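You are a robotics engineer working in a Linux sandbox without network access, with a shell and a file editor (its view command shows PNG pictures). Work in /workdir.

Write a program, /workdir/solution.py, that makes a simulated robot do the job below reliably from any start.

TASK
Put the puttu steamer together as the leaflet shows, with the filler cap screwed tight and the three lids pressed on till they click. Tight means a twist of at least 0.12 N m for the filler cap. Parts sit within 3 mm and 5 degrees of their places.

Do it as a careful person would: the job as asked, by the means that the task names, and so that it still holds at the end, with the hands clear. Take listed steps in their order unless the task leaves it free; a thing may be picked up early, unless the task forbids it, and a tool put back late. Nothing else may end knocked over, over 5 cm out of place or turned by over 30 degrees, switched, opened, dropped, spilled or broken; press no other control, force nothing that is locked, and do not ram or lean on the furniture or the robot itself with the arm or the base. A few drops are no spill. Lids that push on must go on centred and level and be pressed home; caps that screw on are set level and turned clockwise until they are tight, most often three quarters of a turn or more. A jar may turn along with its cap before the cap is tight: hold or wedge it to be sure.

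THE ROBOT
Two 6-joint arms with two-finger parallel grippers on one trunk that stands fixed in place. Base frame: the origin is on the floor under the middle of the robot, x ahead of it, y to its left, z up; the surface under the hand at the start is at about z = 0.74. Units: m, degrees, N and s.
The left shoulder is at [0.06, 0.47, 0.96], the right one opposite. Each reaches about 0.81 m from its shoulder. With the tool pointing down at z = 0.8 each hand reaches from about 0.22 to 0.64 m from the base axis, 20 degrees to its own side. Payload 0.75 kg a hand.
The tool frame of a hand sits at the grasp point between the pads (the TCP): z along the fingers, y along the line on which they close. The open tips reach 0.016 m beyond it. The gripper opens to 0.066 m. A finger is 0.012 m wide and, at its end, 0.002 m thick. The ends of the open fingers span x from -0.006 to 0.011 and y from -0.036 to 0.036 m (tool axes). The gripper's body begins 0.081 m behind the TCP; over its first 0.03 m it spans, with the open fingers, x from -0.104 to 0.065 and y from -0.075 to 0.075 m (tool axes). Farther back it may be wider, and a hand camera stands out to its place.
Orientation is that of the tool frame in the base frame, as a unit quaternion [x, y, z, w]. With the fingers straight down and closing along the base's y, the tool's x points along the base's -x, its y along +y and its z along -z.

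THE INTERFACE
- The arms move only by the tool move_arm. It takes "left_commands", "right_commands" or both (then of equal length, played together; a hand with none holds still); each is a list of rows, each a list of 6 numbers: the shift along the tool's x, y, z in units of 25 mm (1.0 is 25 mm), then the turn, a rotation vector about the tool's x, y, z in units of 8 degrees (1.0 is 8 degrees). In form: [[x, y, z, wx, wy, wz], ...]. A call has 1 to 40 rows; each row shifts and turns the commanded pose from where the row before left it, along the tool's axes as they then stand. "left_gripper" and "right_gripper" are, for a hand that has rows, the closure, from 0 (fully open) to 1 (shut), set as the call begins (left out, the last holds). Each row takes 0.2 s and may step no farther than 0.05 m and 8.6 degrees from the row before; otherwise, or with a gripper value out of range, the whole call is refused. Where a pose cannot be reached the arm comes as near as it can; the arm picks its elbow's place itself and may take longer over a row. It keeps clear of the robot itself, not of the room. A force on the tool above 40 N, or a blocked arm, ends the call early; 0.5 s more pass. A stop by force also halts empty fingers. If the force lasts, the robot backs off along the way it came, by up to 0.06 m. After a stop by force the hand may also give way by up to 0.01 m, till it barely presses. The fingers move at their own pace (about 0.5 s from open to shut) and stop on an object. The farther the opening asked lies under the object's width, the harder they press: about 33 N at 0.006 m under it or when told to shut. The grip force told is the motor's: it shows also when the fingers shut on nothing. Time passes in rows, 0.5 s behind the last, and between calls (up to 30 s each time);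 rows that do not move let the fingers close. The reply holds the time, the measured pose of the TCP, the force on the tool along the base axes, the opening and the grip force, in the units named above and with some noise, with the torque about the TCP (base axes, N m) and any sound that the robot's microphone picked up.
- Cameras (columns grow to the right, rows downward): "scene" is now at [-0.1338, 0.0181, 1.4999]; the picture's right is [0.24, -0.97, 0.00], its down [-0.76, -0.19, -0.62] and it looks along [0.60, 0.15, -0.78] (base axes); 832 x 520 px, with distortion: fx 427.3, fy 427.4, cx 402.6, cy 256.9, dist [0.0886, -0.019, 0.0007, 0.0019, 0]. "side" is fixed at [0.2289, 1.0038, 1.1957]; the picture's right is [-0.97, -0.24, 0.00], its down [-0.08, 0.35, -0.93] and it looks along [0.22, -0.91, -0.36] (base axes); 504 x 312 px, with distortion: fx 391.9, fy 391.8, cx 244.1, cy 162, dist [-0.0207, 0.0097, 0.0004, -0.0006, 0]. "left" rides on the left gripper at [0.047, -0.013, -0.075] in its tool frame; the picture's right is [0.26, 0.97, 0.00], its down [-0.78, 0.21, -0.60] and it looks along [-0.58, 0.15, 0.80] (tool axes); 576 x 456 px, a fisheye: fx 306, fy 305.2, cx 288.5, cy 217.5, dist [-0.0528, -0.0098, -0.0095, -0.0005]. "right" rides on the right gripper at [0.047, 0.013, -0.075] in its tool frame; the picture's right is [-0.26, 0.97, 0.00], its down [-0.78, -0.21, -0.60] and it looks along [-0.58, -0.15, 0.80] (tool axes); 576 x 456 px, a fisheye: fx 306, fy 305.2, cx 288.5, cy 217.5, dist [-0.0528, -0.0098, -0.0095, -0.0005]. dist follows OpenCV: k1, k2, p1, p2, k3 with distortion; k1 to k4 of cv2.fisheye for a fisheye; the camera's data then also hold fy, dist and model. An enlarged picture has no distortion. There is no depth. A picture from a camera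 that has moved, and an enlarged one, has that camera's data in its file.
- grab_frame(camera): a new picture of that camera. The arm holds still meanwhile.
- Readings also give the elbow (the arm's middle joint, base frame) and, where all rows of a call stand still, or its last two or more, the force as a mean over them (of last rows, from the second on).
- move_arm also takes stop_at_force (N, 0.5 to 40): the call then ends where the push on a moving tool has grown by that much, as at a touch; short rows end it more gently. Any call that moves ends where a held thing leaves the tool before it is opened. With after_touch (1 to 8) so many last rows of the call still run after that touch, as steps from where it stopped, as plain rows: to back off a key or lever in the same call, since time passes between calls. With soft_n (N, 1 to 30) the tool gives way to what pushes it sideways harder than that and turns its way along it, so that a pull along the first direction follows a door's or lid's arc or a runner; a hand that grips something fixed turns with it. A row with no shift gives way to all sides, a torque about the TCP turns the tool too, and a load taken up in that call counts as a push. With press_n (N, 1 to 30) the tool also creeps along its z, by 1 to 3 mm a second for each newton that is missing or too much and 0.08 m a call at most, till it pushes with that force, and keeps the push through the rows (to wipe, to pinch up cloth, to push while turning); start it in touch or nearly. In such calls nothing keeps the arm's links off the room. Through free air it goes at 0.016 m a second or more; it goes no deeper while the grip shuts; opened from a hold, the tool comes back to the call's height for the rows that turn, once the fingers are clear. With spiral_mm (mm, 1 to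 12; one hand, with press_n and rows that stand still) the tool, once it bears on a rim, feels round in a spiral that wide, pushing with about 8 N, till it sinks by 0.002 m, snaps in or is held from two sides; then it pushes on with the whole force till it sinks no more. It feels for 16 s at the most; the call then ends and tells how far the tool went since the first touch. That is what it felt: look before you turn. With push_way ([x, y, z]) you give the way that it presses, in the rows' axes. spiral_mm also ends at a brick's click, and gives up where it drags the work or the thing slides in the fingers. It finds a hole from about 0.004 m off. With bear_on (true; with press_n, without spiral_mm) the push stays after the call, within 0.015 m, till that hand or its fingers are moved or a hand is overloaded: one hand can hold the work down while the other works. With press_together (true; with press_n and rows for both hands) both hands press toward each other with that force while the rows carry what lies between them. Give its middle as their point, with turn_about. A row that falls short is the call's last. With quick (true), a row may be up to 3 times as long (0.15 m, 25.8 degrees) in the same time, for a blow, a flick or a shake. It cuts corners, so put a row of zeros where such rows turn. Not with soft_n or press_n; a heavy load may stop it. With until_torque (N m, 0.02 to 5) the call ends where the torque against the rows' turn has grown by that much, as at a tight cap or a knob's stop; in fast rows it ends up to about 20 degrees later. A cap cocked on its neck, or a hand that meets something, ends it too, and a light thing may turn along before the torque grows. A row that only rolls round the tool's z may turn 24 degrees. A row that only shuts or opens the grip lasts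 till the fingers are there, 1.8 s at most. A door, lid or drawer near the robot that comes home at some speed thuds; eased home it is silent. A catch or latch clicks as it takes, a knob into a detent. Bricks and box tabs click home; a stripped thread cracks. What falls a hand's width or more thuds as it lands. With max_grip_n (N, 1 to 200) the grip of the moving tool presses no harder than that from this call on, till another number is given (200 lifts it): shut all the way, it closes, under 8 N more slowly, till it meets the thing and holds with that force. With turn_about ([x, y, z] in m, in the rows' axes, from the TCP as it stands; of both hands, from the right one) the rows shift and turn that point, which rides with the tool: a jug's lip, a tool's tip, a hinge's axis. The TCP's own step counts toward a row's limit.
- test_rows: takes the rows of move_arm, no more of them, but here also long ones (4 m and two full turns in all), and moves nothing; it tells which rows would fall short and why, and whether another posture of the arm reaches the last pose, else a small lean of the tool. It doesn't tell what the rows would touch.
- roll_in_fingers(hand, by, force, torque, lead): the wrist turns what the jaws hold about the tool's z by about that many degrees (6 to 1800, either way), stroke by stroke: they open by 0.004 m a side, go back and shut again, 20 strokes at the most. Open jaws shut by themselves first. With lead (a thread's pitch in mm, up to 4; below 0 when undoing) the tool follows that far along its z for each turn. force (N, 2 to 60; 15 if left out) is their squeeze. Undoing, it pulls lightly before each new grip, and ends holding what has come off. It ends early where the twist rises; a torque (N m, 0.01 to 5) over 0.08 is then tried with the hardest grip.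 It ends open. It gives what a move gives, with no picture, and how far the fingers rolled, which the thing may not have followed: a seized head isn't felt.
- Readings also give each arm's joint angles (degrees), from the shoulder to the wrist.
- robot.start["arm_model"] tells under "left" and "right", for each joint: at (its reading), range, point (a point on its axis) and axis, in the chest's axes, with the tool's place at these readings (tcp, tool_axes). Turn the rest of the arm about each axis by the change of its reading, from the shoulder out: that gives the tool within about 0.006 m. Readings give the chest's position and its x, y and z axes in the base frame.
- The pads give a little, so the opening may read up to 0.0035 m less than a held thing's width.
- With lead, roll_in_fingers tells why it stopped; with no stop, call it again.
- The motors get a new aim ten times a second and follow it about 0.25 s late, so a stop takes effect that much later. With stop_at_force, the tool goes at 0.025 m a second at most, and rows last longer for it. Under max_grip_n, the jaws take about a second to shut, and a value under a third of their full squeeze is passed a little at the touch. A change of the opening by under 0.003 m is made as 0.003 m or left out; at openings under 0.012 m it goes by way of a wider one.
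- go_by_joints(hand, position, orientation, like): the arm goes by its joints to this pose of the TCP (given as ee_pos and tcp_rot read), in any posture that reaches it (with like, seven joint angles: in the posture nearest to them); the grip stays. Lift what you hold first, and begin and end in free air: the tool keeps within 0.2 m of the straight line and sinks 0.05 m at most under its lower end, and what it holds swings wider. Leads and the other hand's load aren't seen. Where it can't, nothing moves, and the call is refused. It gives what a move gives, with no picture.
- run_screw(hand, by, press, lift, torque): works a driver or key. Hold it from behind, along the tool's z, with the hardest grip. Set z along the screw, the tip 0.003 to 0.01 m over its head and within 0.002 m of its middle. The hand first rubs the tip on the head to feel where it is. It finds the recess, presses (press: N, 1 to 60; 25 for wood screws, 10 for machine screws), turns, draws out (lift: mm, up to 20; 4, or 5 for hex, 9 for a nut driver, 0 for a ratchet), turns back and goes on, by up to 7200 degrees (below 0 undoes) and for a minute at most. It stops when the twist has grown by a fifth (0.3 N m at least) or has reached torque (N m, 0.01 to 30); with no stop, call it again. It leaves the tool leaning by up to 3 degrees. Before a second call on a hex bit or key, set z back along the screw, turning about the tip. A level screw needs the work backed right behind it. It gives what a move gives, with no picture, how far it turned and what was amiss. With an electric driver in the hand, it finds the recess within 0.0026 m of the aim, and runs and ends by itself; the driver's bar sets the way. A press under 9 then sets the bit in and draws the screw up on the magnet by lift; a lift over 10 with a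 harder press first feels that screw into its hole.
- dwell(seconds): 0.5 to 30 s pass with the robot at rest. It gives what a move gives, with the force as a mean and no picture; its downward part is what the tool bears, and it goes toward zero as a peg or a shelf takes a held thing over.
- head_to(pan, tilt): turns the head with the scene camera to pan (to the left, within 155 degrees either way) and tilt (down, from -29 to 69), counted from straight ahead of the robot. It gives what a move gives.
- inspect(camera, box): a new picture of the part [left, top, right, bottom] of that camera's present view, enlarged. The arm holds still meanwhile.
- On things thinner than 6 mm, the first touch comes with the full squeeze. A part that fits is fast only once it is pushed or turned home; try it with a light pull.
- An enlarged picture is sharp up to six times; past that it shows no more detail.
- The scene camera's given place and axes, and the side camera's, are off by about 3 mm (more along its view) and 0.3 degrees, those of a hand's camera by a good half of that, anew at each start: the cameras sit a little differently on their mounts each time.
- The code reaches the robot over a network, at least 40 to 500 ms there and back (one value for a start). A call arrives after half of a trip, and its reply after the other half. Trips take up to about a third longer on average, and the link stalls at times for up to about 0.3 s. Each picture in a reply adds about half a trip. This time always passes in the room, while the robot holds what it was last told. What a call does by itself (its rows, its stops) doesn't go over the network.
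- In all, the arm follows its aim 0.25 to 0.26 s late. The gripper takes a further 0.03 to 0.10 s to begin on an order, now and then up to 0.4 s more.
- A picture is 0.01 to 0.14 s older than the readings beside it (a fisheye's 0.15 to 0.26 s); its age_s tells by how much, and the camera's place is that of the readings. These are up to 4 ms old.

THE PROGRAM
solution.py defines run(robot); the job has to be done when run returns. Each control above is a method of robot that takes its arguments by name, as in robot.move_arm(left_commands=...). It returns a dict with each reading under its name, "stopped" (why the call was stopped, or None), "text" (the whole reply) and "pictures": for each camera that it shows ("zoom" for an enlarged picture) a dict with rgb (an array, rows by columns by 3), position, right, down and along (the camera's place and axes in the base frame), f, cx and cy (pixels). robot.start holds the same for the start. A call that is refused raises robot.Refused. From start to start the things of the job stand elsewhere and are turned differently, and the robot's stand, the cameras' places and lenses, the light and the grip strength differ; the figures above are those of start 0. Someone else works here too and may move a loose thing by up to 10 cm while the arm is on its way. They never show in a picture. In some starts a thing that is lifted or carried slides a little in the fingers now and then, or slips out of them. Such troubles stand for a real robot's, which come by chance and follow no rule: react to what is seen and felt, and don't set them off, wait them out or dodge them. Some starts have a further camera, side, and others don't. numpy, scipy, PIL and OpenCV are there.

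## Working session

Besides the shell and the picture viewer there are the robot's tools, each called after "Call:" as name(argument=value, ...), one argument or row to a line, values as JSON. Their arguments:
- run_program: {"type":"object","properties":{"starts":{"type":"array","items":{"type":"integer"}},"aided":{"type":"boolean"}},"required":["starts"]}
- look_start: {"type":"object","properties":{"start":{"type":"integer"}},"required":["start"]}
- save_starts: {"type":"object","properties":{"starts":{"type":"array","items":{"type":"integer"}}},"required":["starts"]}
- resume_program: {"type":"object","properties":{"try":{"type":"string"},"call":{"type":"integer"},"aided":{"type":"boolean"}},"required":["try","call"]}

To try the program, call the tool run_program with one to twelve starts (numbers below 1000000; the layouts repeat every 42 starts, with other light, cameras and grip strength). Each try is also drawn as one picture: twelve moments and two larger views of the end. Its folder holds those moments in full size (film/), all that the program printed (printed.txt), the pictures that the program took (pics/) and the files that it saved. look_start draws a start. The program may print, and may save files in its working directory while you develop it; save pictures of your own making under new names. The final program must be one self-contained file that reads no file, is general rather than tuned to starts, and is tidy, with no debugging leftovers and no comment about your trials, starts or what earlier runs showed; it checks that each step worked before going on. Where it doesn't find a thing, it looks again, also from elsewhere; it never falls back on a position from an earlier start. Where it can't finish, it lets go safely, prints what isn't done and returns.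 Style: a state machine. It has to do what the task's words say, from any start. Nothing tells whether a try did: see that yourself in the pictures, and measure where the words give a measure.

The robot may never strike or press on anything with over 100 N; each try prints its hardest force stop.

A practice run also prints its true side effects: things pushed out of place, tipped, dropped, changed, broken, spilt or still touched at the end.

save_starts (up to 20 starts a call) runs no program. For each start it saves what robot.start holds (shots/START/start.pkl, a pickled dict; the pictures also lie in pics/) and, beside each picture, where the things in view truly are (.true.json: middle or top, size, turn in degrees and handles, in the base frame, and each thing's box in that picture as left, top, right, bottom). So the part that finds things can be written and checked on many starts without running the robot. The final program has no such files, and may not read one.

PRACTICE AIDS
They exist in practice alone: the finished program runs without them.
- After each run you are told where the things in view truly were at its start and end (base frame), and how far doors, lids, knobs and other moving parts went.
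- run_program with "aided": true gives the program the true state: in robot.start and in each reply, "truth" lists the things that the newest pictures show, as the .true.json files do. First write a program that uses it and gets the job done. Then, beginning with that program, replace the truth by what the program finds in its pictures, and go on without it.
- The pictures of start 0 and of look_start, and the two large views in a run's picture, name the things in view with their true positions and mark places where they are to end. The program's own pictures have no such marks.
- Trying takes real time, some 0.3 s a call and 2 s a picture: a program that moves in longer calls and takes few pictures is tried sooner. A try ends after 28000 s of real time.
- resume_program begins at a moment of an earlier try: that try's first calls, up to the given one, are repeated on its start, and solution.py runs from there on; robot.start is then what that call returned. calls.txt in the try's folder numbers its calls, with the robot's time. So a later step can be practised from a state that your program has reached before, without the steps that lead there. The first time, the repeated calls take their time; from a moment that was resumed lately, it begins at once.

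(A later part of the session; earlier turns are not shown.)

```bash
cd /workdir; sed -n 1,420p src/70_job.py
```

```text
# ---------------------------------------------------------------- the job

LEAFLET = [("plate", 0), ("cap", 0)] + [(kind, n) for kind in ("ring", "tube", "sleeve", "sieve", "lid") for n in range(3)]

# Where each kind sits: on what, how high on it, how high above that it first meets something, from how high above
# it the hand may let it slide the rest of the way, and how closely it has to be aimed (mm).
SEATS = {
    "plate": ("pot", 78, 7, 0, 1.1),
    "cap": ("plate", 36.5, 8, 0, 0.7),
    "ring": ("plate", 10, 20.4, 21, 1.5),
    "tube": ("plate", 17, 13.4, 0, 1.5),
    "sleeve": ("tube", 45, 105, 60, 1.5),
    "sieve": ("tube", 13.4, 136.6, 45, 1.0),
    "lid": ("tube", 143, 7, 0, 1.2),
}
SNUG = spread((0.8, 0.8, 1.5), (1.2, 1.2, 3))
PLAY = {"plate": spread(1.5, (1.2, 1.2, 3)), "ring": spread(1.0, 2.0), "sieve": spread(1.3, 1.2)}  # of a part on its seat
FASTENED = "cap", "lid"
EASY_REACH = 0.565  # from the shoulder to the pot, for the cap to be turned with the fingers straight down
TIGHT = 0.22  # N m as read: 0.12, the wrist's friction and a margin
PATIENCE = 6  # troubles with one step


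def tool_pose(arm, way, reach, height, lean=0.0, roll=0.0):
    """A tool pose by direction, distance from the shoulder, height, lean and roll, as for the left arm (degrees)."""
    way, lean, roll = np.radians([way * arm.side, lean, roll * arm.side])
    return pose(np.r_[arm.shoulder[:2], height] + reach * heading(way), spin(2, way) @ spin(1, np.pi - lean) @ spin(2, roll))


def sits(part, seat):
    return norm(part.pos - seat_pose(seat)[:3, 3]) < 0.003 and angle_between(part.axis, seat.holder.axis) < 4


class Job:
    """A state machine: each state does one thing, checks it and returns the next state."""

    def __init__(self, robot):
        self.robot, self.scene = robot, Scene(robot)
        self.planner = Planner(self.scene)
        self.fitted, self.troubles = {}, Counter()
        self.arm = self.step = self.part = self.seat = self.way = self.planned_hold = None
        self.board_area = self.nozzles = None
        self.strokes, self.resists, self.looks = 0, False, 0

    def run(self, state=None):
        state = state or self.survey
        while state:
            note("state", self, state)
            try:
                state = state()
            except (Trouble, self.robot.Refused) as trouble:
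                print(f"{state.__name__}: {trouble}")
                note("TROUBLE", trouble)
                self.troubles[self.step] += 1
                self.planner.failed += [self.way.q[-1]] if self.way else []
                state = getattr(trouble, "remedy", None) or self.recover
                if self.giving_up:
                    state = self.recover if self.troubles[self.step] <= PATIENCE + 3 else None
        print("Not done: " + ", ".join(f"{kind} {n + 1}" for kind, n in self.todo) if self.todo else "The steamer is put together.")

    @property
    def giving_up(self):
        return self.troubles[self.step] > PATIENCE

    @property
    def todo(self):
        return [step for step in LEAFLET if step not in self.fitted]

    # -- moves

    def fly(self, arm, goal):
        if not arm.sure:
            arm.take_over()
        way, room = self.planner.route(arm, goal)
        arm.parked = False
        arm.follow(way, 0.18 if arm.load else 0.28, room=room)

    def park(self, *arms):
        for arm in arms:
            if not arm.parked:
                self.fly(arm, arm.solve(tool_pose(arm, 25, 0.27, 1.07, 0, 60)))
                arm.parked = True

    def travel(self, arm, goal):
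        """Move an arm through free air, with the other one put aside."""
        self.park(*(other for other in self.scene.arms if other is not arm))
        self.fly(arm, goal)

    def rise(self, height, speed=0.07):
        """Go straight up; where the arm is too short for that, back along the fingers or less far."""
        arm, back = self.arm, -self.arm.T[:3, 2]
        for share, way in itertools.product((1, 0.6, 0.3), (UP, 0.6 * (UP + back), back)):
            legs = arm.legs(shifted(arm.T, share * height * way))
            if legs:
                return arm.follow(legs, speed)

    def lower_to(self, height, speed):
        """Lower the held part along the axis of its seat; tells by how much it fell short."""
        self.arm.go_straight([self.tool_over_seat(height)], speed, free=False)
        note("lower", height / MM, self.offset / MM, self.arm.force)
        return self.offset[2] - height

    def clear_view(self):
        """Open the fingers wide, out of the camera's way."""
        self.arm.set_opening(OPEN)
        self.arm.pause(2)
        self.looks = 0

    def close_on(self, tool):
        """Shut the fingers on the part with the tool at that pose."""
        arm, part, grip = self.arm, self.part, GRIPS[self.part.kind]
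        arm.settle(np.zeros(3), tool[:3, 3], *{"ring": (0.0022, 0.0008), "cap": (0.0011, 0.003), "lid": (0.0012, 0.003)}.get(part.kind, (0.0016, 0.005)))
        arm.shut(grip.force)
        note("grasp", part.kind, arm.gap, twist_between(tool, arm.T))
        if not self.gripping():
            raise Trouble(f"the fingers closed to {arm.gap / MM:.0f} mm on the {part.kind}")
        T = presented(part)[0]
        astray = apply(inverse(arm.T) @ T, grip.height * MM * UP)[1] - hold_for(part.kind, 0)[1, 3]
        part.put(arm, shifted(T, -astray * arm.T[:3, 1]), 0)
        part.put(arm, part.T, self.slippage(1.5))
        arm.load = part

    def let_go(self, T):
        """Open the fingers; the part then lies at about T."""
        arm, part, holder = self.arm, self.part, self.seat.holder
        if part.kind in FASTENED:
            arm.relax()
        arm.open_to(parted(part.kind))
        arm.load = None
        part.put(holder, T, PLAY.get(part.kind, SNUG) if self.mounting else STANDING)
        self.jostle()

    def jostle(self):
        """What bears the part may have been pushed a little."""
        for bearer in self.seat.holder.stack if self.mounting else ():
            bearer.loosen(spread((0.7, 0.7, 0.05), (0.1, 0.1, 0.7)))

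    # -- measures

    @property
    def mounting(self):
        return self.seat.holder is not self.scene.board

    @property
    def hold(self):
        return inverse(self.arm.T) @ self.part.T

    @property
    def offset(self):
        return apply(inverse(seat_pose(self.seat)), self.part.pos)

    @property
    def seated(self):
        """The part's pose if it sits in its place."""
        target = seat_pose(self.seat)
        return pose(target[:3, 3], swing(self.part.axis, target[:3, 2]) @ self.part.T[:3, :3])

    @property
    def threaded(self):
        """Whether the part is the cap and has come down on its thread, so that it must not be lifted."""
        return self.part.kind == "cap" and self.mounting and norm(self.offset[:2]) < 0.01 and self.offset[2] < 0.0068

    def slippage(self, size):
        """How unsure the held part's place is if it has slid and turned between the pads by about that many mm and degrees."""
        pads = inverse(self.hold) @ pose(UP * GRIPS[self.part.kind].pad * MM)
        lever = carried(np.kron(np.eye(2), pads[:3, :3]), -pads[:3, 3])
        return lever @ spread(size * np.array([1, 0.4, 1]), size * np.array([0.6, 1, 0.6])) @ lever.T

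    def gripping(self):
        width = GRIPS[self.part.kind].width
        return max(width - 5, 0.4 * width) < self.arm.gap / MM < width + 2.5

    def clicked(self):
        return self.part.kind == "lid" and self.mounting and ("snap" in self.arm.heard or "click" in self.arm.heard)

    def look(self, **options):
        return self.scene.look([self.part] + [self.seat.holder] * self.mounting, self.arm, **options)

    def tool_over_seat(self, height):
        """The tool's pose with the held part that high above its seat."""
        return shifted(seat_pose(self.seat) @ pose(rot=spin(2, self.way.yaw)), height * UP) @ inverse(self.hold)

    def hook_poses(self):
        tools = self.planner.hooking(self.arm, self.part, self.hold, self.seat, self.tool_over_seat(self.seat.stroke), 0)[1]
        if tools is None:
            raise Trouble(f"no room to hook the {self.part.kind} on")
        return tools

    def caught_poses(self):
        """How the part may lie if it was caught on its way down to the seat."""
        seat, kind = seat_pose(self.seat), self.part.kind
        flat = [shifted(seat, height * UP) for height in np.arange(0.006, self.seat.stroke + 0.003, 0.005)]
        if kind == "ring":
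            return flat + [seat @ pose((RADIUS[kind] * np.sin(tilt) * UP - 9 * tilt ** 2 * high) * MM, turn(tilt * np.cross(high, UP)))
                           for tilt in np.radians([21, 13, 26]) for high in heading(np.radians(np.arange(0, 360, 20)))]
        return flat

    def slid_poses(self):
        """How the held part may lie if it has turned between the pads or sunk."""
        pads = self.arm.T @ pose(UP * GRIPS[self.part.kind].pad * MM)
        return [shifted(pads @ pose(rot=spin(1, np.radians(turned))) @ inverse(pads) @ self.part.T, -sunk * MM * UP)
                for sunk in (0, 7, 14) for turned in (0, 7, -7, 14, -14, 22, -22, 31, -31)][1:]

    def seat_for(self, kind, n):
        holder, height, *lengths = SEATS[kind]
        holder = self.scene.all("pot")[0] if holder == "pot" else self.fitted[holder, n * (holder == "tube")]
        offset, yaws = height * UP, ANY_YAW
        inward = inverse(holder.T)[:3] @ np.r_[self.scene.left.shoulder, 1]
        if kind == "plate":
            yaws = np.arctan2(inward[1], inward[0]) + np.radians(np.add.outer([0, 120, 240], [-8, 0, 8]).ravel())
        elif kind in ("ring", "tube"):
            self.nozzles = self.nozzles or sorted(NOZZLES, key=lambda nozzle: nozzle @ inward)
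            offset = offset + self.nozzles[n]
        return Seat(holder, offset, *np.multiply(lengths, MM), yaws)

    def pot_too_far(self):
        return norm((self.scene.all("pot")[0].pos - self.scene.left.shoulder)[:2]) - EASY_REACH

    # -- states

    def survey(self):
        """Put the arms aside, find the parts, and learn from them where the hands truly are."""
        scene = self.scene
        self.park(*scene.arms)
        scene.aim_head()
        scene.find(scene.tiles())
        if not scene.all("pot"):
            raise Trouble("the pot is not to be seen")
        for arm, way in ((scene.right, -42), (scene.left, -25)):
            for turned, reach, height, lean, roll in ((0, 0.42, 1.02, 0, 0), (-12, 0.52, 1.0, 28, 150), (8, 0.4, 0.98, 0, 80)):
                self.travel(arm, arm.solve(tool_pose(arm, way + turned, reach, height, lean, roll)))
                scene.look([], arm)
        standing = np.array([part.pos[:2] for part in scene.parts if abs(part.pos[2] - scene.board.pos[2]) < 0.003])
        self.board_area = cv2.convexHull(standing.astype(np.float32))
        return self.search if scene.missing else self.choose

    def review(self):
        """Put the arms aside and take stock."""
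        self.park(*self.scene.arms)
        self.scene.review()
        return self.search if self.scene.missing and not self.giving_up else self.resume

    def search(self):
        """Look for the missing parts with the hands' cameras, first around where one was last seen."""
        scene = self.scene
        targets = [np.array([x, y, scene.board.pos[2]]) for x, y in
                   itertools.product(*(np.linspace(low + 0.09, high - 0.09, int((high - low) / 0.16)) for low, high in WORK_AREA))]
        for target in sorted(targets, key=lambda target: norm(target - scene.last_seen)):
            for arm in sorted(scene.arms, key=lambda arm: norm(target - arm.shoulder)):
                postures = scene.missing and not arm.load and self.planner.viewpoints(arm, target, (0.2, 0.29))
                if postures:
                    arm.set_opening(OPEN)
                    self.travel(arm, min(postures, key=lambda q: abs(q[5] - arm.q[5])))
                    scene.search_from(arm, target)
                    break
        return self.resume

    def resume(self):
        """Go on from where things are now."""
        self.fitted = {step: part for step, part in self.fitted.items() if part in self.scene.parts and part.stack[1:]}
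        if not (self.arm and self.arm.load):
            unchecked = self.part in self.scene.parts and self.part not in self.fitted.values() and self.part.kind not in FASTENED
            return self.check if unchecked and self.mounting and self.part.parent is self.seat.holder else self.choose
        return self.carry if self.todo[0] == self.step and self.seat.holder in self.scene.parts else self.set_down

    def choose(self):
        """Take up the leaflet's next step: pick a part for it, and have it handed on if it is out of reach."""
        scene = self.scene
        if self.giving_up or not self.todo:
            return self.finish
        if self.board_area is None:
            return self.survey
        if scene.doubted:
            return self.review
        kind, n = self.step = self.todo[0]
        if not scene.all("pot"):
            raise Trouble("the pot is not to be seen")
        seat = self.seat_for(kind, n)
        loose = sorted((part for part in scene.all(kind) if part not in self.fitted.values()),
                       key=lambda part: norm(part.pos - scene.left.shoulder))
        loose = [part for part in loose if part.parent is not scene.board] or loose
        if not loose:
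            raise Trouble(f"no {kind} is to be seen")
        if kind not in FASTENED and sits(loose[0], seat):
            self.fitted[self.step] = loose[0]
            return self.choose
        plans = []
        for part in loose:
            plan = self.planner.transfer(scene.left, part, seat)
            if plan:
                plans.append((plan[0], scene.left, part, seat, plan[1]))
                if plan[1].cost < 1:
                    break
        if min([plan[4].cost for plan in plans], default=np.inf) > 2.5:
            for part in loose:
                relay = self.relay(scene.right, part, seat) or not plans and self.relay(scene.left, part, seat)
                if relay:
                    plans.append(relay)
                    break
        if not plans:
            self.part, self.seat = loose[0], seat
            if kind == "ring" and self.part.parent is seat.holder:
                return self.tamp
            raise Trouble(f"no way to bring a {kind} to its place", self.make_room)
        note("plans", [(round(float(p[0]), 1), p[1].name, p[2].pos, p[4].lean) for p in plans])
        _, self.arm, self.part, self.seat, self.way = min(plans, key=lambda plan: plan[0])
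        return self.approach

    def free_spots(self, arm, part, shunned=None):
        """Free places on the board for an arm to stand a part, those first where the left arm can take it well."""
        scene = self.scene
        grid = np.array([(x, y, scene.board.pos[2]) for x, y in itertools.product(*(np.arange(*ends, 0.015) for ends in WORK_AREA))
                         if cv2.pointPolygonTest(self.board_area, (x, y), True) > 0.012])
        others = [other for other in scene.parts if other is not part]
        room = np.min([norm((grid - other.pos)[:, :2]) - RADIUS[other.kind] * MM for other in others], 0) - RADIUS[part.kind] * MM
        shade = np.max([other.skin[:, 2].max() - grid[:, 2] - norm((grid - other.pos)[:, :2]) for other in others], 0)
        costs = np.maximum(norm(grid - scene.left.shoulder) - 0.56, 0) + np.maximum(norm(grid - arm.shoulder) - 0.6, 0) \
            + 2 * np.maximum(0.05 - room, 0) + np.maximum(shade, 0) + np.where(room > 0.012, 0, np.inf)
        if shunned:
            costs += 3 * np.maximum(0.14 - norm(grid - shunned.pos), 0)
        places = []
        for k in np.argsort(costs):
            if len(places) < 10 and np.isfinite(costs[k]) and all(norm(grid[k] - other) > 0.025 for other in places):
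                places.append(grid[k])
        return [Seat(scene.board, apply(inverse(scene.board.T), place) / MM, 0.003, 0, 0.005, ANY_YAW) for place in places]

    def relay(self, arm, part, seat):
        """A plan for an arm to stand a part where the left arm can take it well."""
        planner, left, was, best = self.planner, self.scene.left, part.local, None
        if norm((part.pos - arm.shoulder)[:2]) > norm((part.pos - left.shoulder)[:2]) + 0.06:
            return None
        for tried, spot in enumerate(self.free_spots(arm, part)):
            if best and tried >= 3:
                break
            first = planner.transfer(arm, part, spot)
            part.local = pose(spot.offset * MM)
            second = first and planner.transfer(left, part, seat)
            part.local = was
            if second and (not best or second[0] + 0.3 * first[0] + 2 < best[0]):
                best = second[0] + 0.3 * first[0] + 2, arm, part, spot, first[1]
        return best

    def make_room(self):
        """Stand the loose part that most hems in the wanted one somewhere else."""
        scene, wanted = self.scene, self.part
        loose = [part for part in scene.parts if part.parent is scene.board and part.kind != "pot" and part is not wanted]

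        def still_hemmed_in(without):
            scene.parts.remove(without)
            ways = any(self.planner.ways_to_take(arm, wanted, lean) for arm in scene.arms for lean in GRIPS[wanted.kind].leans)
            scene.parts.append(without)
            return not ways

        for part in sorted(sorted(loose, key=lambda part: norm(part.pos - wanted.pos) - part.extent)[:4], key=still_hemmed_in):
            for arm in sorted(scene.arms, key=lambda arm: norm(part.pos - arm.shoulder)):
                for spot in self.free_spots(arm, part, wanted):
                    plan = self.planner.transfer(arm, part, spot)
                    if plan:
                        self.arm, self.part, self.seat, self.way = arm, part, spot, plan[1]
                        return self.approach
        return self.review

    def approach(self):
        """Bring the open hand over the part and see exactly where that is."""
        arm, part = self.arm, self.part
        arm.set_opening(GRIPS[part.kind].opening * MM)
        self.travel(arm, self.way.q[-1])
        part.loosen(spread((1, 1, 0.1), 0.05))
        if not self.scene.look([part], arm, head=False):
            self.scene.doubted.add(part)
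            raise Trouble(f"the {part.kind} is not where it was")
        if self.scene.doubted and self.troubles[self.step] < 2:
            raise Trouble("something has been moved")
        return self.regrip if self.threaded else self.grasp

    def grasp(self):
        arm, part = self.arm, self.part
        tool = presented(part)[0] @ pose(rot=spin(2, self.way.yaw)) @ inverse(hold_for(part.kind, self.way.lean))
        arm.go_straight([shifted(tool, (hover(tool, part.top) - 0.012) * UP), shifted(tool, 0.0005 * UP)], 0.045)
        if norm(arm.pos - tool[:3, 3]) > 0.007:
            raise Trouble(f"the fingers don't get round the {part.kind}")
        caught = part.parent is self.seat.holder and self.mounting
        self.close_on(tool)
        self.rise(HOVER + caught * max(self.seat.stroke - self.offset[2] - 0.012, 0), 0.05)
        return self.carry

    def carry(self):
        arm = self.arm
        ways = self.planner.ways_to_seat(arm, self.part, self.hold, self.seat)
        if not ways:
            raise Trouble(f"no way to seat the {self.part.kind}", self.set_down)
        self.planned_hold = self.hold
        roll = -2.4 if self.part.kind == "cap" else arm.q[5]
        self.way = min(ways, key=lambda way: way.cost + ((way.q[0, 5] - roll) / 2) ** 2)
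        note("way", self.way.cost, np.degrees(self.way.q[0]), self.way.short)
        self.travel(arm, self.way.q[-1])
        return self.align

    def align(self):
        """See how the part lies in the hand and against its seat, and bring it just over that."""
        arm, part, seat = self.arm, self.part, self.seat
        part.loosen(self.slippage(1.5))
        hooked = self.mounting and part.kind in HOOKS
        for _ in range(1 + (seat.within < 0.8 * MM)):
            before = self.offset
            if not self.gripping():
                raise Trouble(f"the {part.kind} has left the fingers")
            if not self.look() and not self.look(else_at=self.slid_poses()):
                self.scene.doubted |= set(getattr(seat.holder, "stack", ()))
                raise Trouble(f"the {part.kind} is not seen in the hand over its place")
            note("seen", before / MM, self.offset / MM, angle_between(part.axis, UP), twist_between(self.planned_hold, self.hold) * np.repeat([1000, 57.3], 3))
            if norm(apply(self.hold, SKIN[part.kind]) - apply(self.planned_hold, SKIN[part.kind])).max() > 0.012 \
                    or norm(self.offset[:2]) > 0.025:
                return self.carry
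            if hooked and bare(self.hold) < 1.8 and self.troubles[self.step] < PATIENCE - 1:
                raise Trouble(f"the {part.kind} lies too deep in the fingers", self.set_down)
            poised = self.hook_poses()[0] if hooked else \
                arm.tool(arm.solve(self.tool_over_seat(seat.stroke)) - np.eye(6)[1] * 0.005 / self.reach)
            if norm(poised[:3, 3] - arm.pos) > 0.003:
                arm.go_straight([poised], 0.03)
```

```bash
cd /workdir; sed -n 420,680p src/70_job.py; cat dev/tail.py
```

```text
                arm.go_straight([poised], 0.03)
            part.loosen(self.slippage(0.3))
        foot = self.hold[:3, 3]
        arm.settle(foot, apply(poised, foot), seat.within, 3.3 * seat.within)
        return self.hook if hooked else self.enter if self.mounting else self.lower

    def hook(self):
        arm, part = self.arm, self.part
        for k, tool in enumerate(self.hook_poses()[1:]):
            arm.go_straight([tool], 0.02, free=False)
            note("hook", self.offset / MM - self.seat.stroke / MM * UP, twist_between(tool, arm.T) * np.repeat([1000, 57.3], 3), arm.force)
        self.jostle()
        if part.kind == "ring":  # the finger inside it can't pass the nozzle, so it is let go just below the top
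            for beyond in (0.0007, 0.0015, 0.0025):
                short = self.offset[2] - self.seat.stroke + min(bare(self.hold) - 0.1, 3.7) * MM
                if short > 0:
                    arm.dip((short + beyond) / self.reach)
                    note("dip", self.offset / MM - self.seat.stroke / MM * UP, arm.force)
            return self.release
        if self.offset[2] > self.seat.stroke - 0.002:
            raise Trouble(f"the {part.kind} doesn't go on")
        return self.press if part.kind == "lid" else self.lower

    @property
    def reach(self):
        return norm((self.part.pos - self.arm.shoulder)[:2])

    def enter(self):
        """Let the part down past the first rim that it has to clear."""
        arm, part, seat = self.arm, self.part, self.seat
        for depth in (self.offset[2] - seat.stroke + 0.005, 0.003):
            if self.offset[2] > seat.stroke - 0.0022:
                arm.dip(depth / self.reach)
                note("enter", seat.stroke / MM, self.offset / MM, arm.force)
        self.jostle()
        if part.kind == "cap":
            return self.start_thread
        if self.offset[2] > seat.stroke - 0.002:
            sight = part.pos - self.scene.head.pos  # it stands on the rim, which tells its place along the head's line of sight
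            part.put(arm, shifted(part.T, sight / sight[2] * np.clip(seat.stroke - self.offset[2], -0.005, 0)), part.slack)
            raise Trouble(f"the {part.kind} doesn't go in")
        return self.lower

    def lower(self):
        end = self.way.short or (0.0015 if self.part.kind == "ring" else -0.002)
        for length in (0.02, 0.04):
            if self.offset[2] > end + length + 0.012 and self.lower_to(self.offset[2] - length, 0.035) > 0.008:
                raise Trouble(f"the {self.part.kind} sticks")
        if self.lower_to(end, 0.03) > 0.008:
            raise Trouble(f"the {self.part.kind} doesn't go down")
        return self.draw_near if self.part.kind == "plate" and self.mounting and self.pot_too_far() > 0.006 else self.release

    def draw_near(self):
        """Pull the pot closer, by the plate that now sits in it."""
        arm, pot, far = self.arm, self.seat.holder, self.pot_too_far()
        others = [part for part in self.scene.parts if part not in (pot, self.part)]
        ways = spin(2, np.radians([0, 15, -15, 30, -30, 45, -45])) @ unit((arm.shoulder - pot.pos) * (1, 1, 0))
        ways *= max(min(far, 0.04), far - 0.012)
        room = np.minimum(self.planner.distance(pot.skin + ways[:, None], others), 0.012)
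        before = self.part.pos
        arm.go_straight([shifted(self.tool_over_seat(-0.002), ways[room.argmax()])], 0.02, free=False)
        pot.put(pot.parent, shifted(pot.T, (self.part.pos - before) * (1, 1, 0)), STANDING)
        return self.release

    def start_thread(self):
        """Give the cap a first small turn and see that it has come down on the thread."""
        arm = self.arm
        self.strokes, self.resists, upright = 0, False, angle_between(arm.T[:3, 2], -UP) < 4
        arm.send([arm.pressing(arm.q, 3)] * 3)
        if upright and self.offset[2] > 0.006:
            arm.roll_to(min(np.degrees(arm.aim[5]) + 60, 165), 10)
        if self.offset[2] > 0.006:
            arm.pause(2)
            self.part.loosen(spread(1, 1))
            if not (self.look() and self.threaded):
                raise Trouble("the cap doesn't take the thread")
        return self.screw if upright else self.regrip

    def screw(self):
        """Turn the cap as far as the wrist goes, or till it resists."""
        arm = self.arm
        self.strokes += 1
        if self.strokes > 9:
            raise Trouble("the cap doesn't get tight")
        arm.send([arm.pressing(arm.q, 3)] * 3)
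        self.resists = self.resists or bool(arm.roll_to(140, 10, until_torque=0.08)["stopped"]) or arm.torque[2] > 0.12
        note("stroke", self.resists, np.degrees(arm.q[5]), self.offset / MM, arm.torque, arm.force)
        if not self.gripping():
            raise Trouble("the cap has left the fingers")
        return self.tighten if self.resists else self.regrip

    def tighten(self):
        """Bear down on the cap, which keeps the plate from turning along, and twist it till it is tight."""
        arm, plate, felt = self.arm, self.seat.holder, [0.0]
        arm.send([arm.aim + arm.pressing(arm.q, 19) - arm.pressing(arm.q, 3)] * 4)
        plate.loosen(spread((1, 1, 0), (0, 0, 6)))
        plate.parent.loosen(spread((2, 2, 0), 0))
        while np.degrees(arm.aim[5]) < 168 and len(felt) <= 14:
            arm.roll_to(np.degrees(arm.aim[5]) + 4, 4)
            felt.append(arm.torque[2])
            note("tighten", np.degrees(arm.q[5]), self.offset / MM, arm.torque, arm.force)
            if np.mean(sorted(felt)[-2:]) > TIGHT:
                return self.fastened
        self.resists = len(felt) <= 14 or np.mean(felt) > 0.1
        return self.regrip

    def regrip(self):
        """Let go of the cap, turn the wrist back and take it again."""
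        arm, part, target = self.arm, self.part, seat_pose(self.seat)
        self.let_go(shifted(target, UP * np.clip(self.offset[2], 0, 0.005)))

        def upright(roll):
            return np.r_[arm.solve(pose(part.pos, target[:3, :3]) @ inverse(hold_for("cap", 0)))[:5], roll]

        if angle_between(arm.T[:3, 2], -UP) > 4:
            arm.go_straight([arm.tool(upright(arm.q[5]))], 0.05)
        arm.roll_to(-165, 22)
        arm.pause(1)
        if not self.look(head=False):
            self.scene.doubted.add(part)
            raise Trouble("the cap is not seen on the neck")
        note("regrip", self.offset / MM)
        goal = upright(arm.q[5])
        arm.follow([goal[None]], 0.02)
        self.close_on(arm.tool(goal))
        return self.screw

    def press(self):
        """Push the lid straight down, harder and harder, till it clicks."""
        arm = self.arm
        for force in (6, 12, 17, 21, 25, 29, 33):
            arm.send([arm.pressing(arm.solve(self.tool_over_seat(self.offset[2])), force)] * 4)
            note("press", force, self.offset / MM, arm.force, arm.heard)
            if self.clicked():
                return self.fastened
        raise Trouble("the lid doesn't click")

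    def fastened(self):
        """The part was felt tight or heard to click, so it is not to be taken again."""
        self.fitted[self.step] = self.part
        return self.release

    def release(self):
        back, held = self.seat.stroke + 0.6 * HOVER - self.offset[2], self.arm.T
        self.let_go(self.seated)
        if self.part.kind == "ring" and self.mounting:  # the inner finger must not drag it up again
            self.arm.go_straight([shifted(held, 0.005 * (UP - held[:3, 1]))], 0.03, free=False)
        self.rise(max(back, hover(self.arm.T, self.part.top)))
        if not self.mounting:
            return self.choose
        self.clear_view()
        return self.check

    def check(self):
        """See that the part sits in its place."""
        part, seat = self.part, self.seat
        part.put(seat.holder, self.seated, part.slack)
        self.looks += 1
        if not self.look(least=0.55 if part.kind == "sieve" else 0.72, else_at=self.caught_poses()):
            part.put(seat.holder, self.seated, part.slack)
            if self.looks < 3:
                return self.look_again
            self.scene.doubted.add(part)
            raise Trouble(f"the {part.kind} is not seen in its place")
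        tilt = angle_between(part.axis, seat.holder.axis)
        note("CHECK", part.kind, self.offset / MM, tilt)
        if sits(part, seat):
            if part.kind not in FASTENED:
                self.fitted[self.step] = part
            return self.choose
        if part.kind != "ring" and self.looks < 2:
            return self.look_again
        wedged = part.kind == "ring" and norm(self.offset[:2]) < 0.004 and tilt < 19 + 4 * (self.troubles[self.step] % 2)
        raise Trouble(f"the {part.kind} doesn't sit in its place", self.tamp if wedged else self.choose)

    def look_again(self):
        """Bring the hand's camera over the seat from another side."""
        arm = self.arm
        postures = self.planner.viewpoints(arm, seat_pose(self.seat)[:3, 3] + self.seat.stroke * UP, (0.08, 0.12, 0.18))
        if postures:
            self.travel(arm, max(postures, key=lambda q: abs(wrapped(q[5] - arm.q[5]))))
        return self.check

    def tamp(self):
        """Free a ring that hangs askew on its nozzle: with the fingers shut, wipe its high side down and outward."""
        arm, part, target = self.scene.left, self.part, seat_pose(self.seat)
        self.arm, high = arm, unit(-part.axis * (1, 1, 0))
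        edge = (part.at(HEIGHT["ring"]) + RADIUS["ring"] * MM * swing(UP, part.axis) @ high - target[:3, 3]) @ high
        start = max(edge - 0.0004, 0.0233)
        path = target[:3, 3] + np.array([(start, 0.016), (start, 0.006), (0.0262, -0.003), (0.0262, -0.007)]) @ (high, UP) + self.seat.stroke * UP
        over = pose(path[0], np.column_stack([np.cross(high, UP), high, UP]))

        def check(q):
            wide = self.planner.clearance(arm, q, 0, met=part.stack + self.scene.all("cap"))[0].min()
            return (crowding(wide) + abs(q[0, 5] - arm.q[5]) / 2 if wide > 0.003 else np.inf), 0.0

        for lean in (0, 15, -15, 30, -30):
            ways = self.planner.ways(arm, over, pose(FINGERTIPS, spin(1, np.radians(lean) - np.pi)), np.array([0, np.pi]), np.array([-0.023, 0, 0.025]), check)
            if ways:
                break
        else:
            raise Trouble("no way to push the ring down")
        arm.set_opening(0)
        self.travel(arm, ways[0].q[-1])
        self.look(head=False)
        tools = shifted(arm.tool(ways[0].q[1]), path - path[0] + seat_pose(self.seat)[:3, 3] - target[:3, 3])
        arm.go_straight([tools[0]], 0.03)
        arm.settle(FINGERTIPS, apply(tools[0], FINGERTIPS), 0.001, 0.005)
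        arm.go_straight(tools[1:], 0.02, free=False)
        note("tamp", start / MM, twist_between(tools[-1], arm.T)[:3] / MM, arm.force)
        part.put(self.seat.holder, seat_pose(self.seat), part.slack)
        self.jostle()
        arm.go_straight([shifted(arm.T, 0.004 * high + 0.01 * UP), shifted(arm.T, 0.004 * high + 0.045 * UP)], 0.05)
        self.clear_view()
        return self.check

    def recover(self):
        """After any trouble: back off, and go on with what is still in the hand or else take stock."""
        arm, part = self.arm, self.part
        if arm and arm.load:
            arm.pause(3)
            near = norm(self.offset[:2]) < 0.02
            if self.clicked():
                return self.fastened
            if near and self.mounting and not self.gripping():  # it may have dropped into its place
                return self.release
            if self.gripping() and self.threaded:
                return self.release if self.giving_up else self.regrip
            if self.gripping():
                self.rise(max(0.01, near * (self.seat.stroke + 0.6 * HOVER - self.offset[2])))
                if self.giving_up or self.troubles[self.step] % 3 == 0:
                    return self.set_down
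                return self.review if self.scene.doubted else self.carry
            self.scene.lose(part)
            arm.load = None
        if arm and not arm.parked:
            arm.open_to(GRIPS[part.kind].opening * MM)
            self.rise(0.055)
        return self.review

    def set_down(self):
        """Stand the held part on the board, to take it afresh."""
        for spot in self.free_spots(self.arm, self.part):
            if self.planner.ways_to_seat(self.arm, self.part, self.hold, spot):
                self.seat = spot
                return self.carry
        raise Trouble(f"no place to stand the {self.part.kind}")

    def finish(self):
        """Take the hands away and see that everything still is in its place."""
        self.park(*self.scene.arms)
        if not self.todo and not self.scene.look([self.fitted["tube", n] for n in range(3)]):
            raise Trouble("the steamer doesn't look right", self.review)


def run(robot):
    Job(robot).run()
import pickle, time, os
np.set_printoptions(precision=2, suppress=True, linewidth=200)
class Proxy:
    def __init__(s, robot, n=0): s.r, s.n, s.start, s.Refused, s.t = robot, n, robot.start, robot.Refused, 0
    def __getattr__(s, name):
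        if name.startswith('__'): raise AttributeError(name)
        def f(**k):
            s.n += 1; r = getattr(s.r, name)(**k); s.t = r.get('t', s.t); s.last = r
            if r.get('truth'): s.truth = r['truth']
            for line in r['text'].splitlines():
                if any(w in line.lower() for w in ('sound', 'hear', 'click', 'thud', 'crack')): note('HEARD', line)
            if r.get('stopped'): note('STOPPED', r['stopped'])
            return r
        return f
class P(pickle.Pickler):
    def persistent_id(s, o): return 'robot' if isinstance(o, Proxy) else ('c', o.__name__) if isinstance(o, type) and globals().get(o.__name__) is o and o.__module__ == Job.__module__ else None
class U(pickle.Unpickler):
    def persistent_load(s, i): return ROBOT if i == 'robot' else globals()[i[1]]
def overlay(view, fit):
    im = view.rgb[..., ::-1].copy(); im[view.free == 0] = im[view.free == 0] * 0.7 + np.array([40, 0, 0])
    for trace, hit in fit.hits:
        if trace.view is view:
            for (u, v), h in zip(np.round(trace.uv).astype(int), hit): im[v, u] = (0, 255, 0) if h else (0, 0, 255)
    return im
def note(tag, *a):
    log = open('log.txt', 'a'); head = f'{ROBOT.n:4d} {ROBOT.t:6.1f}'
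    if tag == 'state':
        job, st = a; a = (st.__name__, job.todo[:1], job.arm and job.arm.name, f'cpu {time.process_time():.0f} wall {time.time() - T0:.0f}')
        os.makedirs('st', exist_ok=True); ov = job.scene.overview
        if ov is not None: ov.rgb = ov.image = ov.smooth = ov.free = None
        with open(f'st/{ROBOT.n}.pkl', 'wb') as f: P(f).dump((job, st.__name__))
    if tag == 'look':
        fit, focus, good, lvl = a; os.makedirs('ov', exist_ok=True); out = []
        for k, v in enumerate(fit.views):
            cv2.imwrite(f'ov/{ROBOT.n:04d}_{k}{'abcd'[lvl]}.jpg', overlay(v, fit), [cv2.IMWRITE_JPEG_QUALITY, 93])
            out.append('%.2f/%d' % fit.match(None, v) + ''.join(' %s %.2f/%d' % ((p.kind,) + fit.match(p, v)) for p in focus))
        a = (good, lvl, ' | '.join(out), 'u %.1f' % norm(fit.u), 'low:' + ','.join('%s %.2f/%d' % ((p.kind,) + fit.match(p)) for p in fit.parts if fit.match(p)[0] < .6 and fit.match(p)[1] > 25))
    if tag == 'grasp': a = a[:2] + (a[2] * np.repeat([1000, 57.3], 3),)
    if tag == 'confirm': a = (a[0], a[1] * 1000, '%.2f/%d' % a[2])
    print(head, tag, *[round(x, 4) if isinstance(x, float) else x for x in a], file=log)
def run(robot):
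    global ROBOT, T0
    T0 = time.time(); ROBOT = Proxy(robot)
    LEAFLET[:] = [s for s in LEAFLET if s[0] not in SKIP and s not in SKIP]
    if RESUME:
        ROBOT.n = RESUME[1]; job, name = U(open(f'/workdir/runs/{RESUME[0]}/st/{RESUME[1]}.pkl', 'rb')).load()
        job.troubles.clear()
        job.run(getattr(job, RESUME[2] if len(RESUME) > 2 else name.lstrip("_")))
    else:
        job = Job(ROBOT)
        job.run()
    note('state', job, job.review)
    print('todo', job.todo[:1], len(job.todo), 'wall', round(time.time() - T0))
```

```bash
cd /workdir; cat src/10_math.py src/20_parts.py
```

```text
import itertools
from collections import Counter, namedtuple

import cv2
import numpy as np
from scipy.ndimage import minimum_filter1d
from scipy.sparse.csgraph import dijkstra
from scipy.spatial.transform import Rotation

MM = 0.001
UP = np.array([0.0, 0.0, 1.0])


class Trouble(Exception):
    """A step didn't work out; remedy is the state to go on with, if one is known."""

    def __init__(self, what, remedy=None):
        super().__init__(what)
        self.remedy = remedy


# ---------------------------------------------------------------- rigid motions (4 x 4 matrices)

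def norm(v):
    return np.linalg.norm(v, axis=-1)


def unit(v):
    return v / np.maximum(norm(v), 1e-12)[..., None]


def heading(angle):
    return np.stack([np.cos(angle), np.sin(angle), 0 * angle], -1)


def turn(rotvec):
    return cv2.Rodrigues(np.asarray(rotvec, float))[0]


def rotvec(rot):
    return Rotation.from_matrix(rot).as_rotvec()


def spin(axis, angle):
    """Rotations about the x, y or z axis (0, 1 or 2)."""
    i, j = (axis + 1) % 3, (axis + 2) % 3
    out = np.zeros(np.shape(angle) + (3, 3))
    out[..., axis, axis] = 1
    out[..., i, i] = out[..., j, j] = np.cos(angle)
    out[..., j, i] = np.sin(angle)
    out[..., i, j] = -np.sin(angle)
    return out


def pose(pos=(0, 0, 0), rot=np.eye(3)):
    out = np.zeros(np.broadcast_shapes(np.shape(pos)[:-1], np.shape(rot)[:-2]) + (4, 4))
    out[..., :3, :3], out[..., :3, 3], out[..., 3, 3] = rot, pos, 1
    return out


def inverse(T):
    return pose(-T[:3, :3].T @ T[:3, 3], T[:3, :3].T)


def apply(T, points):
    if T.ndim > 2:
        return points @ np.swapaxes(T[:, :3, :3], 1, 2) + T[:, None, :3, 3]
    return np.asarray(points) @ T[:3, :3].T + T[:3, 3]


def shifted(T, by):
    return pose(T[..., :3, 3] + by, T[..., :3, :3])


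def padded(points, margin):
    return (points[:, None] + margin * np.vstack([np.eye(3), -np.eye(3)])).reshape(-1, 3)


def twist_between(A, B):
    """The shift and the turn, in the outer axes, that take A onto B."""
    return np.r_[B[:3, 3] - A[:3, 3], rotvec(B[:3, :3] @ A[:3, :3].T)]


def carried(twists, lever):
    """Twists (in columns), told about a point that lies by lever from where they were told."""
    return np.vstack([twists[:3] + np.cross(twists[3:], lever, axis=0), twists[3:]])


def swing(a, b):
    """The shortest rotation that takes the direction a to b."""
    axis = np.cross(a, b)
    return turn(unit(axis) * np.arctan2(norm(axis), a @ b))


def angle_between(a, b):
    return np.degrees(np.arctan2(norm(np.cross(a, b)), a @ b))


def wrapped(angle):
    return (angle + np.pi) % (2 * np.pi) - np.pi


def spread(shift, tilt):
    """Covariance of a twist from deviations in mm and degrees (each one number, or three)."""
    return np.diag(np.r_[np.ones(3) * shift * MM, np.radians(np.ones(3) * tilt)] ** 2 + 1e-16)


# ---------------------------------------------------------------- where things are, and how unsure that is

class Belief:
    """Corrections to the places of all things, with one covariance over all of them."""

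    def __init__(self):
        self.x, self.cov = np.zeros(0), np.zeros((0, 0))

    def slot(self, size):
        self.x, self.cov = np.pad(self.x, (0, size)), np.pad(self.cov, (0, size))
        return slice(len(self.x) - size, len(self.x))


class Frame:
    """A thing that rides on its parent (None: on the floor), at a place that pictures may correct."""

    def __init__(self, belief):
        self.belief, self.slot = belief, belief.slot(6)
        self.parent = self.local = self.slack = None

    def put(self, parent, T, cov):
        """It is now at T, give or take cov (in its own axes) against the parent."""
        self.parent, self.local, self.slack = parent, inverse(parent.T) @ T if parent else T, cov
        self.belief.x[self.slot] = self.belief.cov[self.slot] = self.belief.cov[:, self.slot] = 0
        self.loosen(cov)

    def loosen(self, cov):
        self.belief.cov[self.slot, self.slot] += cov

    @property
    def T(self):
        error = self.belief.x[self.slot]
        local = self.local @ pose(error[:3], turn(error[3:]))
        return self.parent.T @ local if self.parent else local

    @property
    def pos(self):
        return self.T[:3, 3]

    @property
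    def axis(self):
        return self.T[:3, 2]

    @property
    def yaw(self):
        return np.arctan2(self.T[1, 0], self.T[0, 0])

    def slope(self):
        """How it moves with each number of the belief (6 rows)."""
        if self.parent:
            out = carried(self.parent.slope(), self.pos - self.parent.pos)
            rot = self.parent.T[:3, :3] @ self.local[:3, :3]
        else:
            out, rot = np.zeros((6, len(self.belief.x))), self.local[:3, :3]
        out[:, self.slot] += np.kron(np.eye(2), rot)
        return out

    def slope_against(self, other):
        return self.slope() - carried(other.slope(), self.pos - other.pos)


# ---------------------------------------------------------------- the parts (mm, from the middle of each foot)

NOZZLES, NOZZLE_TOP = 52 * heading(np.radians([0.0, 120.0, 240.0])), 30.4


def rim(r, z, at=(0, 0, 0), weight=1.0):
    """A circular edge."""
    return ("rim", r, z, z, np.array(at, float), weight)


def brow(r, z, weight=1.0):
    """The far side of a circular edge."""
    return ("brow", r, z, z, np.zeros(3), weight)


def wall(r, low, high, at=(0, 0, 0), weight=1.0):
    """The two sides of a cylinder, as seen from the eye."""
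    return ("wall", r, low, high, np.array(at, float), weight)


def solid(inner, outer, low, high, at=(0, 0, 0)):
    """A hollow cylinder that hides what is behind it and that the hands must not hit."""
    return (at[0], at[1], inner, outer, low, high)


EDGES = {
    "pot": [rim(85, 85), rim(72.6, 84.6)],
    "plate": [rim(86.9, 9.9), wall(9, 12, 35), rim(9, 36.5, weight=0.5)]
    + [edge for at in NOZZLES for edge in
       (rim(4.65, 30.5, at, 2.0), rim(19.5, 30.4, at, 0.6), rim(21.5, 28.4, at, 0.6), rim(21.5, 10.3, at, 0.4))],
    "cap": [rim(12.5, 14), wall(12.9, 1, 13), rim(12.9, 0.5, weight=0.5)],
    "ring": [rim(28, 7), rim(22.3, 6.9), rim(27.9, 0.3, weight=0.6)],
    "tube": [rim(23.4, 150, weight=1.5), wall(25, 48, 148), wall(25, 2, 42, weight=0.5), rim(28.2, 44.7, weight=0.7),
             rim(25, 0, weight=0.4)],
    "sleeve": [rim(26, 49.8, weight=1.5), rim(29.6, 48), wall(29.8, 3, 47), rim(29.8, 2.2, weight=0.6)],
    "sieve": [rim(21, 2.4, weight=1.5), wall(1.3, 10, 105, weight=0.7), wall(5.4, 111, 122), rim(5.3, 110.2),
              brow(5.4, 122.6, 1.5), rim(4.2, 124.3)],
    "lid": [rim(27, 8.6), rim(27.5, 0, weight=0.5), wall(7.9, 18, 24), rim(7.9, 17), rim(7.2, 25.2, weight=0.7)],
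}
SOLIDS = {
    "pot": [solid(73, 85, 83, 85), solid(84, 93, 28, 58), solid(72, 84, 10, 72), solid(0, 62, 0, 10)],
    "plate": [solid(0, 87, 7, 10), solid(0, 9, 10, 36.5), solid(0, 5.7, 36, 44.6)]
    + [solid(0, 21.5, 10, 28.5, at) for at in NOZZLES] + [solid(0, 19.5, 28, 30.4, at) for at in NOZZLES],
    "cap": [solid(0, 12.8, 0, 14)],
    "ring": [solid(22.3, 28, 0, 7)],
    "tube": [solid(23.2, 25, 0, 150), solid(23.2, 28.2, 42.5, 45)],
    "sleeve": [solid(26, 29.8, 0, 49)],
    "sieve": [solid(0, 21, 0, 2.5), solid(0, 1.5, 2, 110), solid(0, 5.4, 110, 124)],
    "lid": [solid(0, 27.4, 0, 8.6), solid(0, 5, 8, 17), solid(0, 7.8, 17, 25)],
}
HEIGHT = {kind: max(body[5] for body in bodies) for kind, bodies in SOLIDS.items()}
RADIUS = {kind: max(body[3] for body in bodies) for kind, bodies in SOLIDS.items()}
SKIN = {kind: np.vstack([(x, y, z) + outer * heading(np.linspace(0, 2 * np.pi, 4 + int(outer / 2), endpoint=False))
                         for x, y, _, outer, low, high in bodies
                         for z in np.linspace(low, high, 2 + int((high - low) / 15))]) * MM
        for kind, bodies in SOLIDS.items()}
COUNT = {"pot": 1, "plate": 1, "cap": 1, "ring": 3, "tube": 3, "sleeve": 3, "sieve": 3, "lid": 3}


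class Part(Frame):
    """One part of the steamer."""

    def __init__(self, belief, kind):
        super().__init__(belief)
        self.kind = kind

    def at(self, height):
        """The point on its axis at that height in mm."""
        return apply(self.T, UP * height * MM)

    @property
    def stack(self):
        """Itself and the parts that bear it."""
        return [self] + (self.parent.stack if isinstance(self.parent, Part) else [])

    @property
    def middle(self):
        return self.at(HEIGHT[self.kind] / 2)

    @property
    def extent(self):
        return np.hypot(RADIUS[self.kind], HEIGHT[self.kind] / 2) * MM

    @property
    def skin(self):
        return apply(self.T, SKIN[self.kind])

    @property
    def top(self):
        return self.skin[:, 2].max()

    def outline(self, eye, angle):
        """Points on its edges, about that angle apart for the eye, with their directions and weights."""
        T = self.T
        eye = apply(inverse(T), eye) / MM
        points, ways, weights = [], [], []
        for shape, r, low, high, at, weight in EDGES[self.kind]:
            step = angle * norm(eye - at - (low + high) / 2 * UP)
            if shape != "wall":
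                out = heading(np.linspace(0, 2 * np.pi, int(np.clip(2 * np.pi * r / step, 12, 120)), endpoint=False))
                out = out[out @ eye < r] if shape == "brow" else out
                z, way = np.full(len(out), low), np.cross(UP, out)
            else:
                dx, dy = (eye - at)[:2]
                if np.hypot(dx, dy) < 1.3 * r:
                    continue
                n = int(np.clip((high - low) / step, 3, 30))
                out = heading(np.arctan2(dy, dx) + np.arccos(r / np.hypot(dx, dy)) * np.repeat([1, -1], n))
                z, way = np.tile(np.linspace(low, high, n), 2), np.tile(UP, (2 * n, 1))
            points.append(at + r * out + z[:, None] * UP)
            ways.append(way)
            weights.append(np.full(len(z), weight))
        return apply(T, np.vstack(points) * MM), np.vstack(ways) @ T[:3, :3].T, np.hstack(weights)

    def hides(self, points, eye):
        """Which of the points it hides from the eye."""
        back = inverse(self.T)
        p = apply(back, points) / MM
        ray = apply(back, eye) / MM - p + 1e-9
        hidden = np.zeros(len(p), bool)
        for x, y, inner, outer, low, high in SOLIDS[self.kind]:
            ends = np.clip([(low + 0.7 - p[:, 2]) / ray[:, 2], (high - 0.7 - p[:, 2]) / ray[:, 2]], 0, 1)
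            first, last = ends.min(0), ends.max(0)
            q, d = p[:, :2] - (x, y), ray[:, :2]
            nearest = np.clip(-(q * d).sum(1) / (d * d).sum(1), first, last)
            near, one, other = (norm(q + t[:, None] * d) for t in (nearest, first, last))
            hidden |= (last > first) & (near < outer - 0.6) & (np.maximum(one, other) > inner + 0.6)
        return hidden

    def distance(self, points):
        """How far each point is from it (m)."""
        p = apply(inverse(self.T), points) / MM
        gaps = []
        for x, y, inner, outer, low, high in SOLIDS[self.kind]:
            r, z = np.hypot(p[..., 0] - x, p[..., 1] - y), p[..., 2]
            across, along = np.maximum(inner - r, r - outer), np.maximum(low - z, z - high)
            gaps.append(np.hypot(np.maximum(across, 0), np.maximum(along, 0)) + np.minimum(np.maximum(across, along), 0))
        return np.min(gaps, 0) * MM
```

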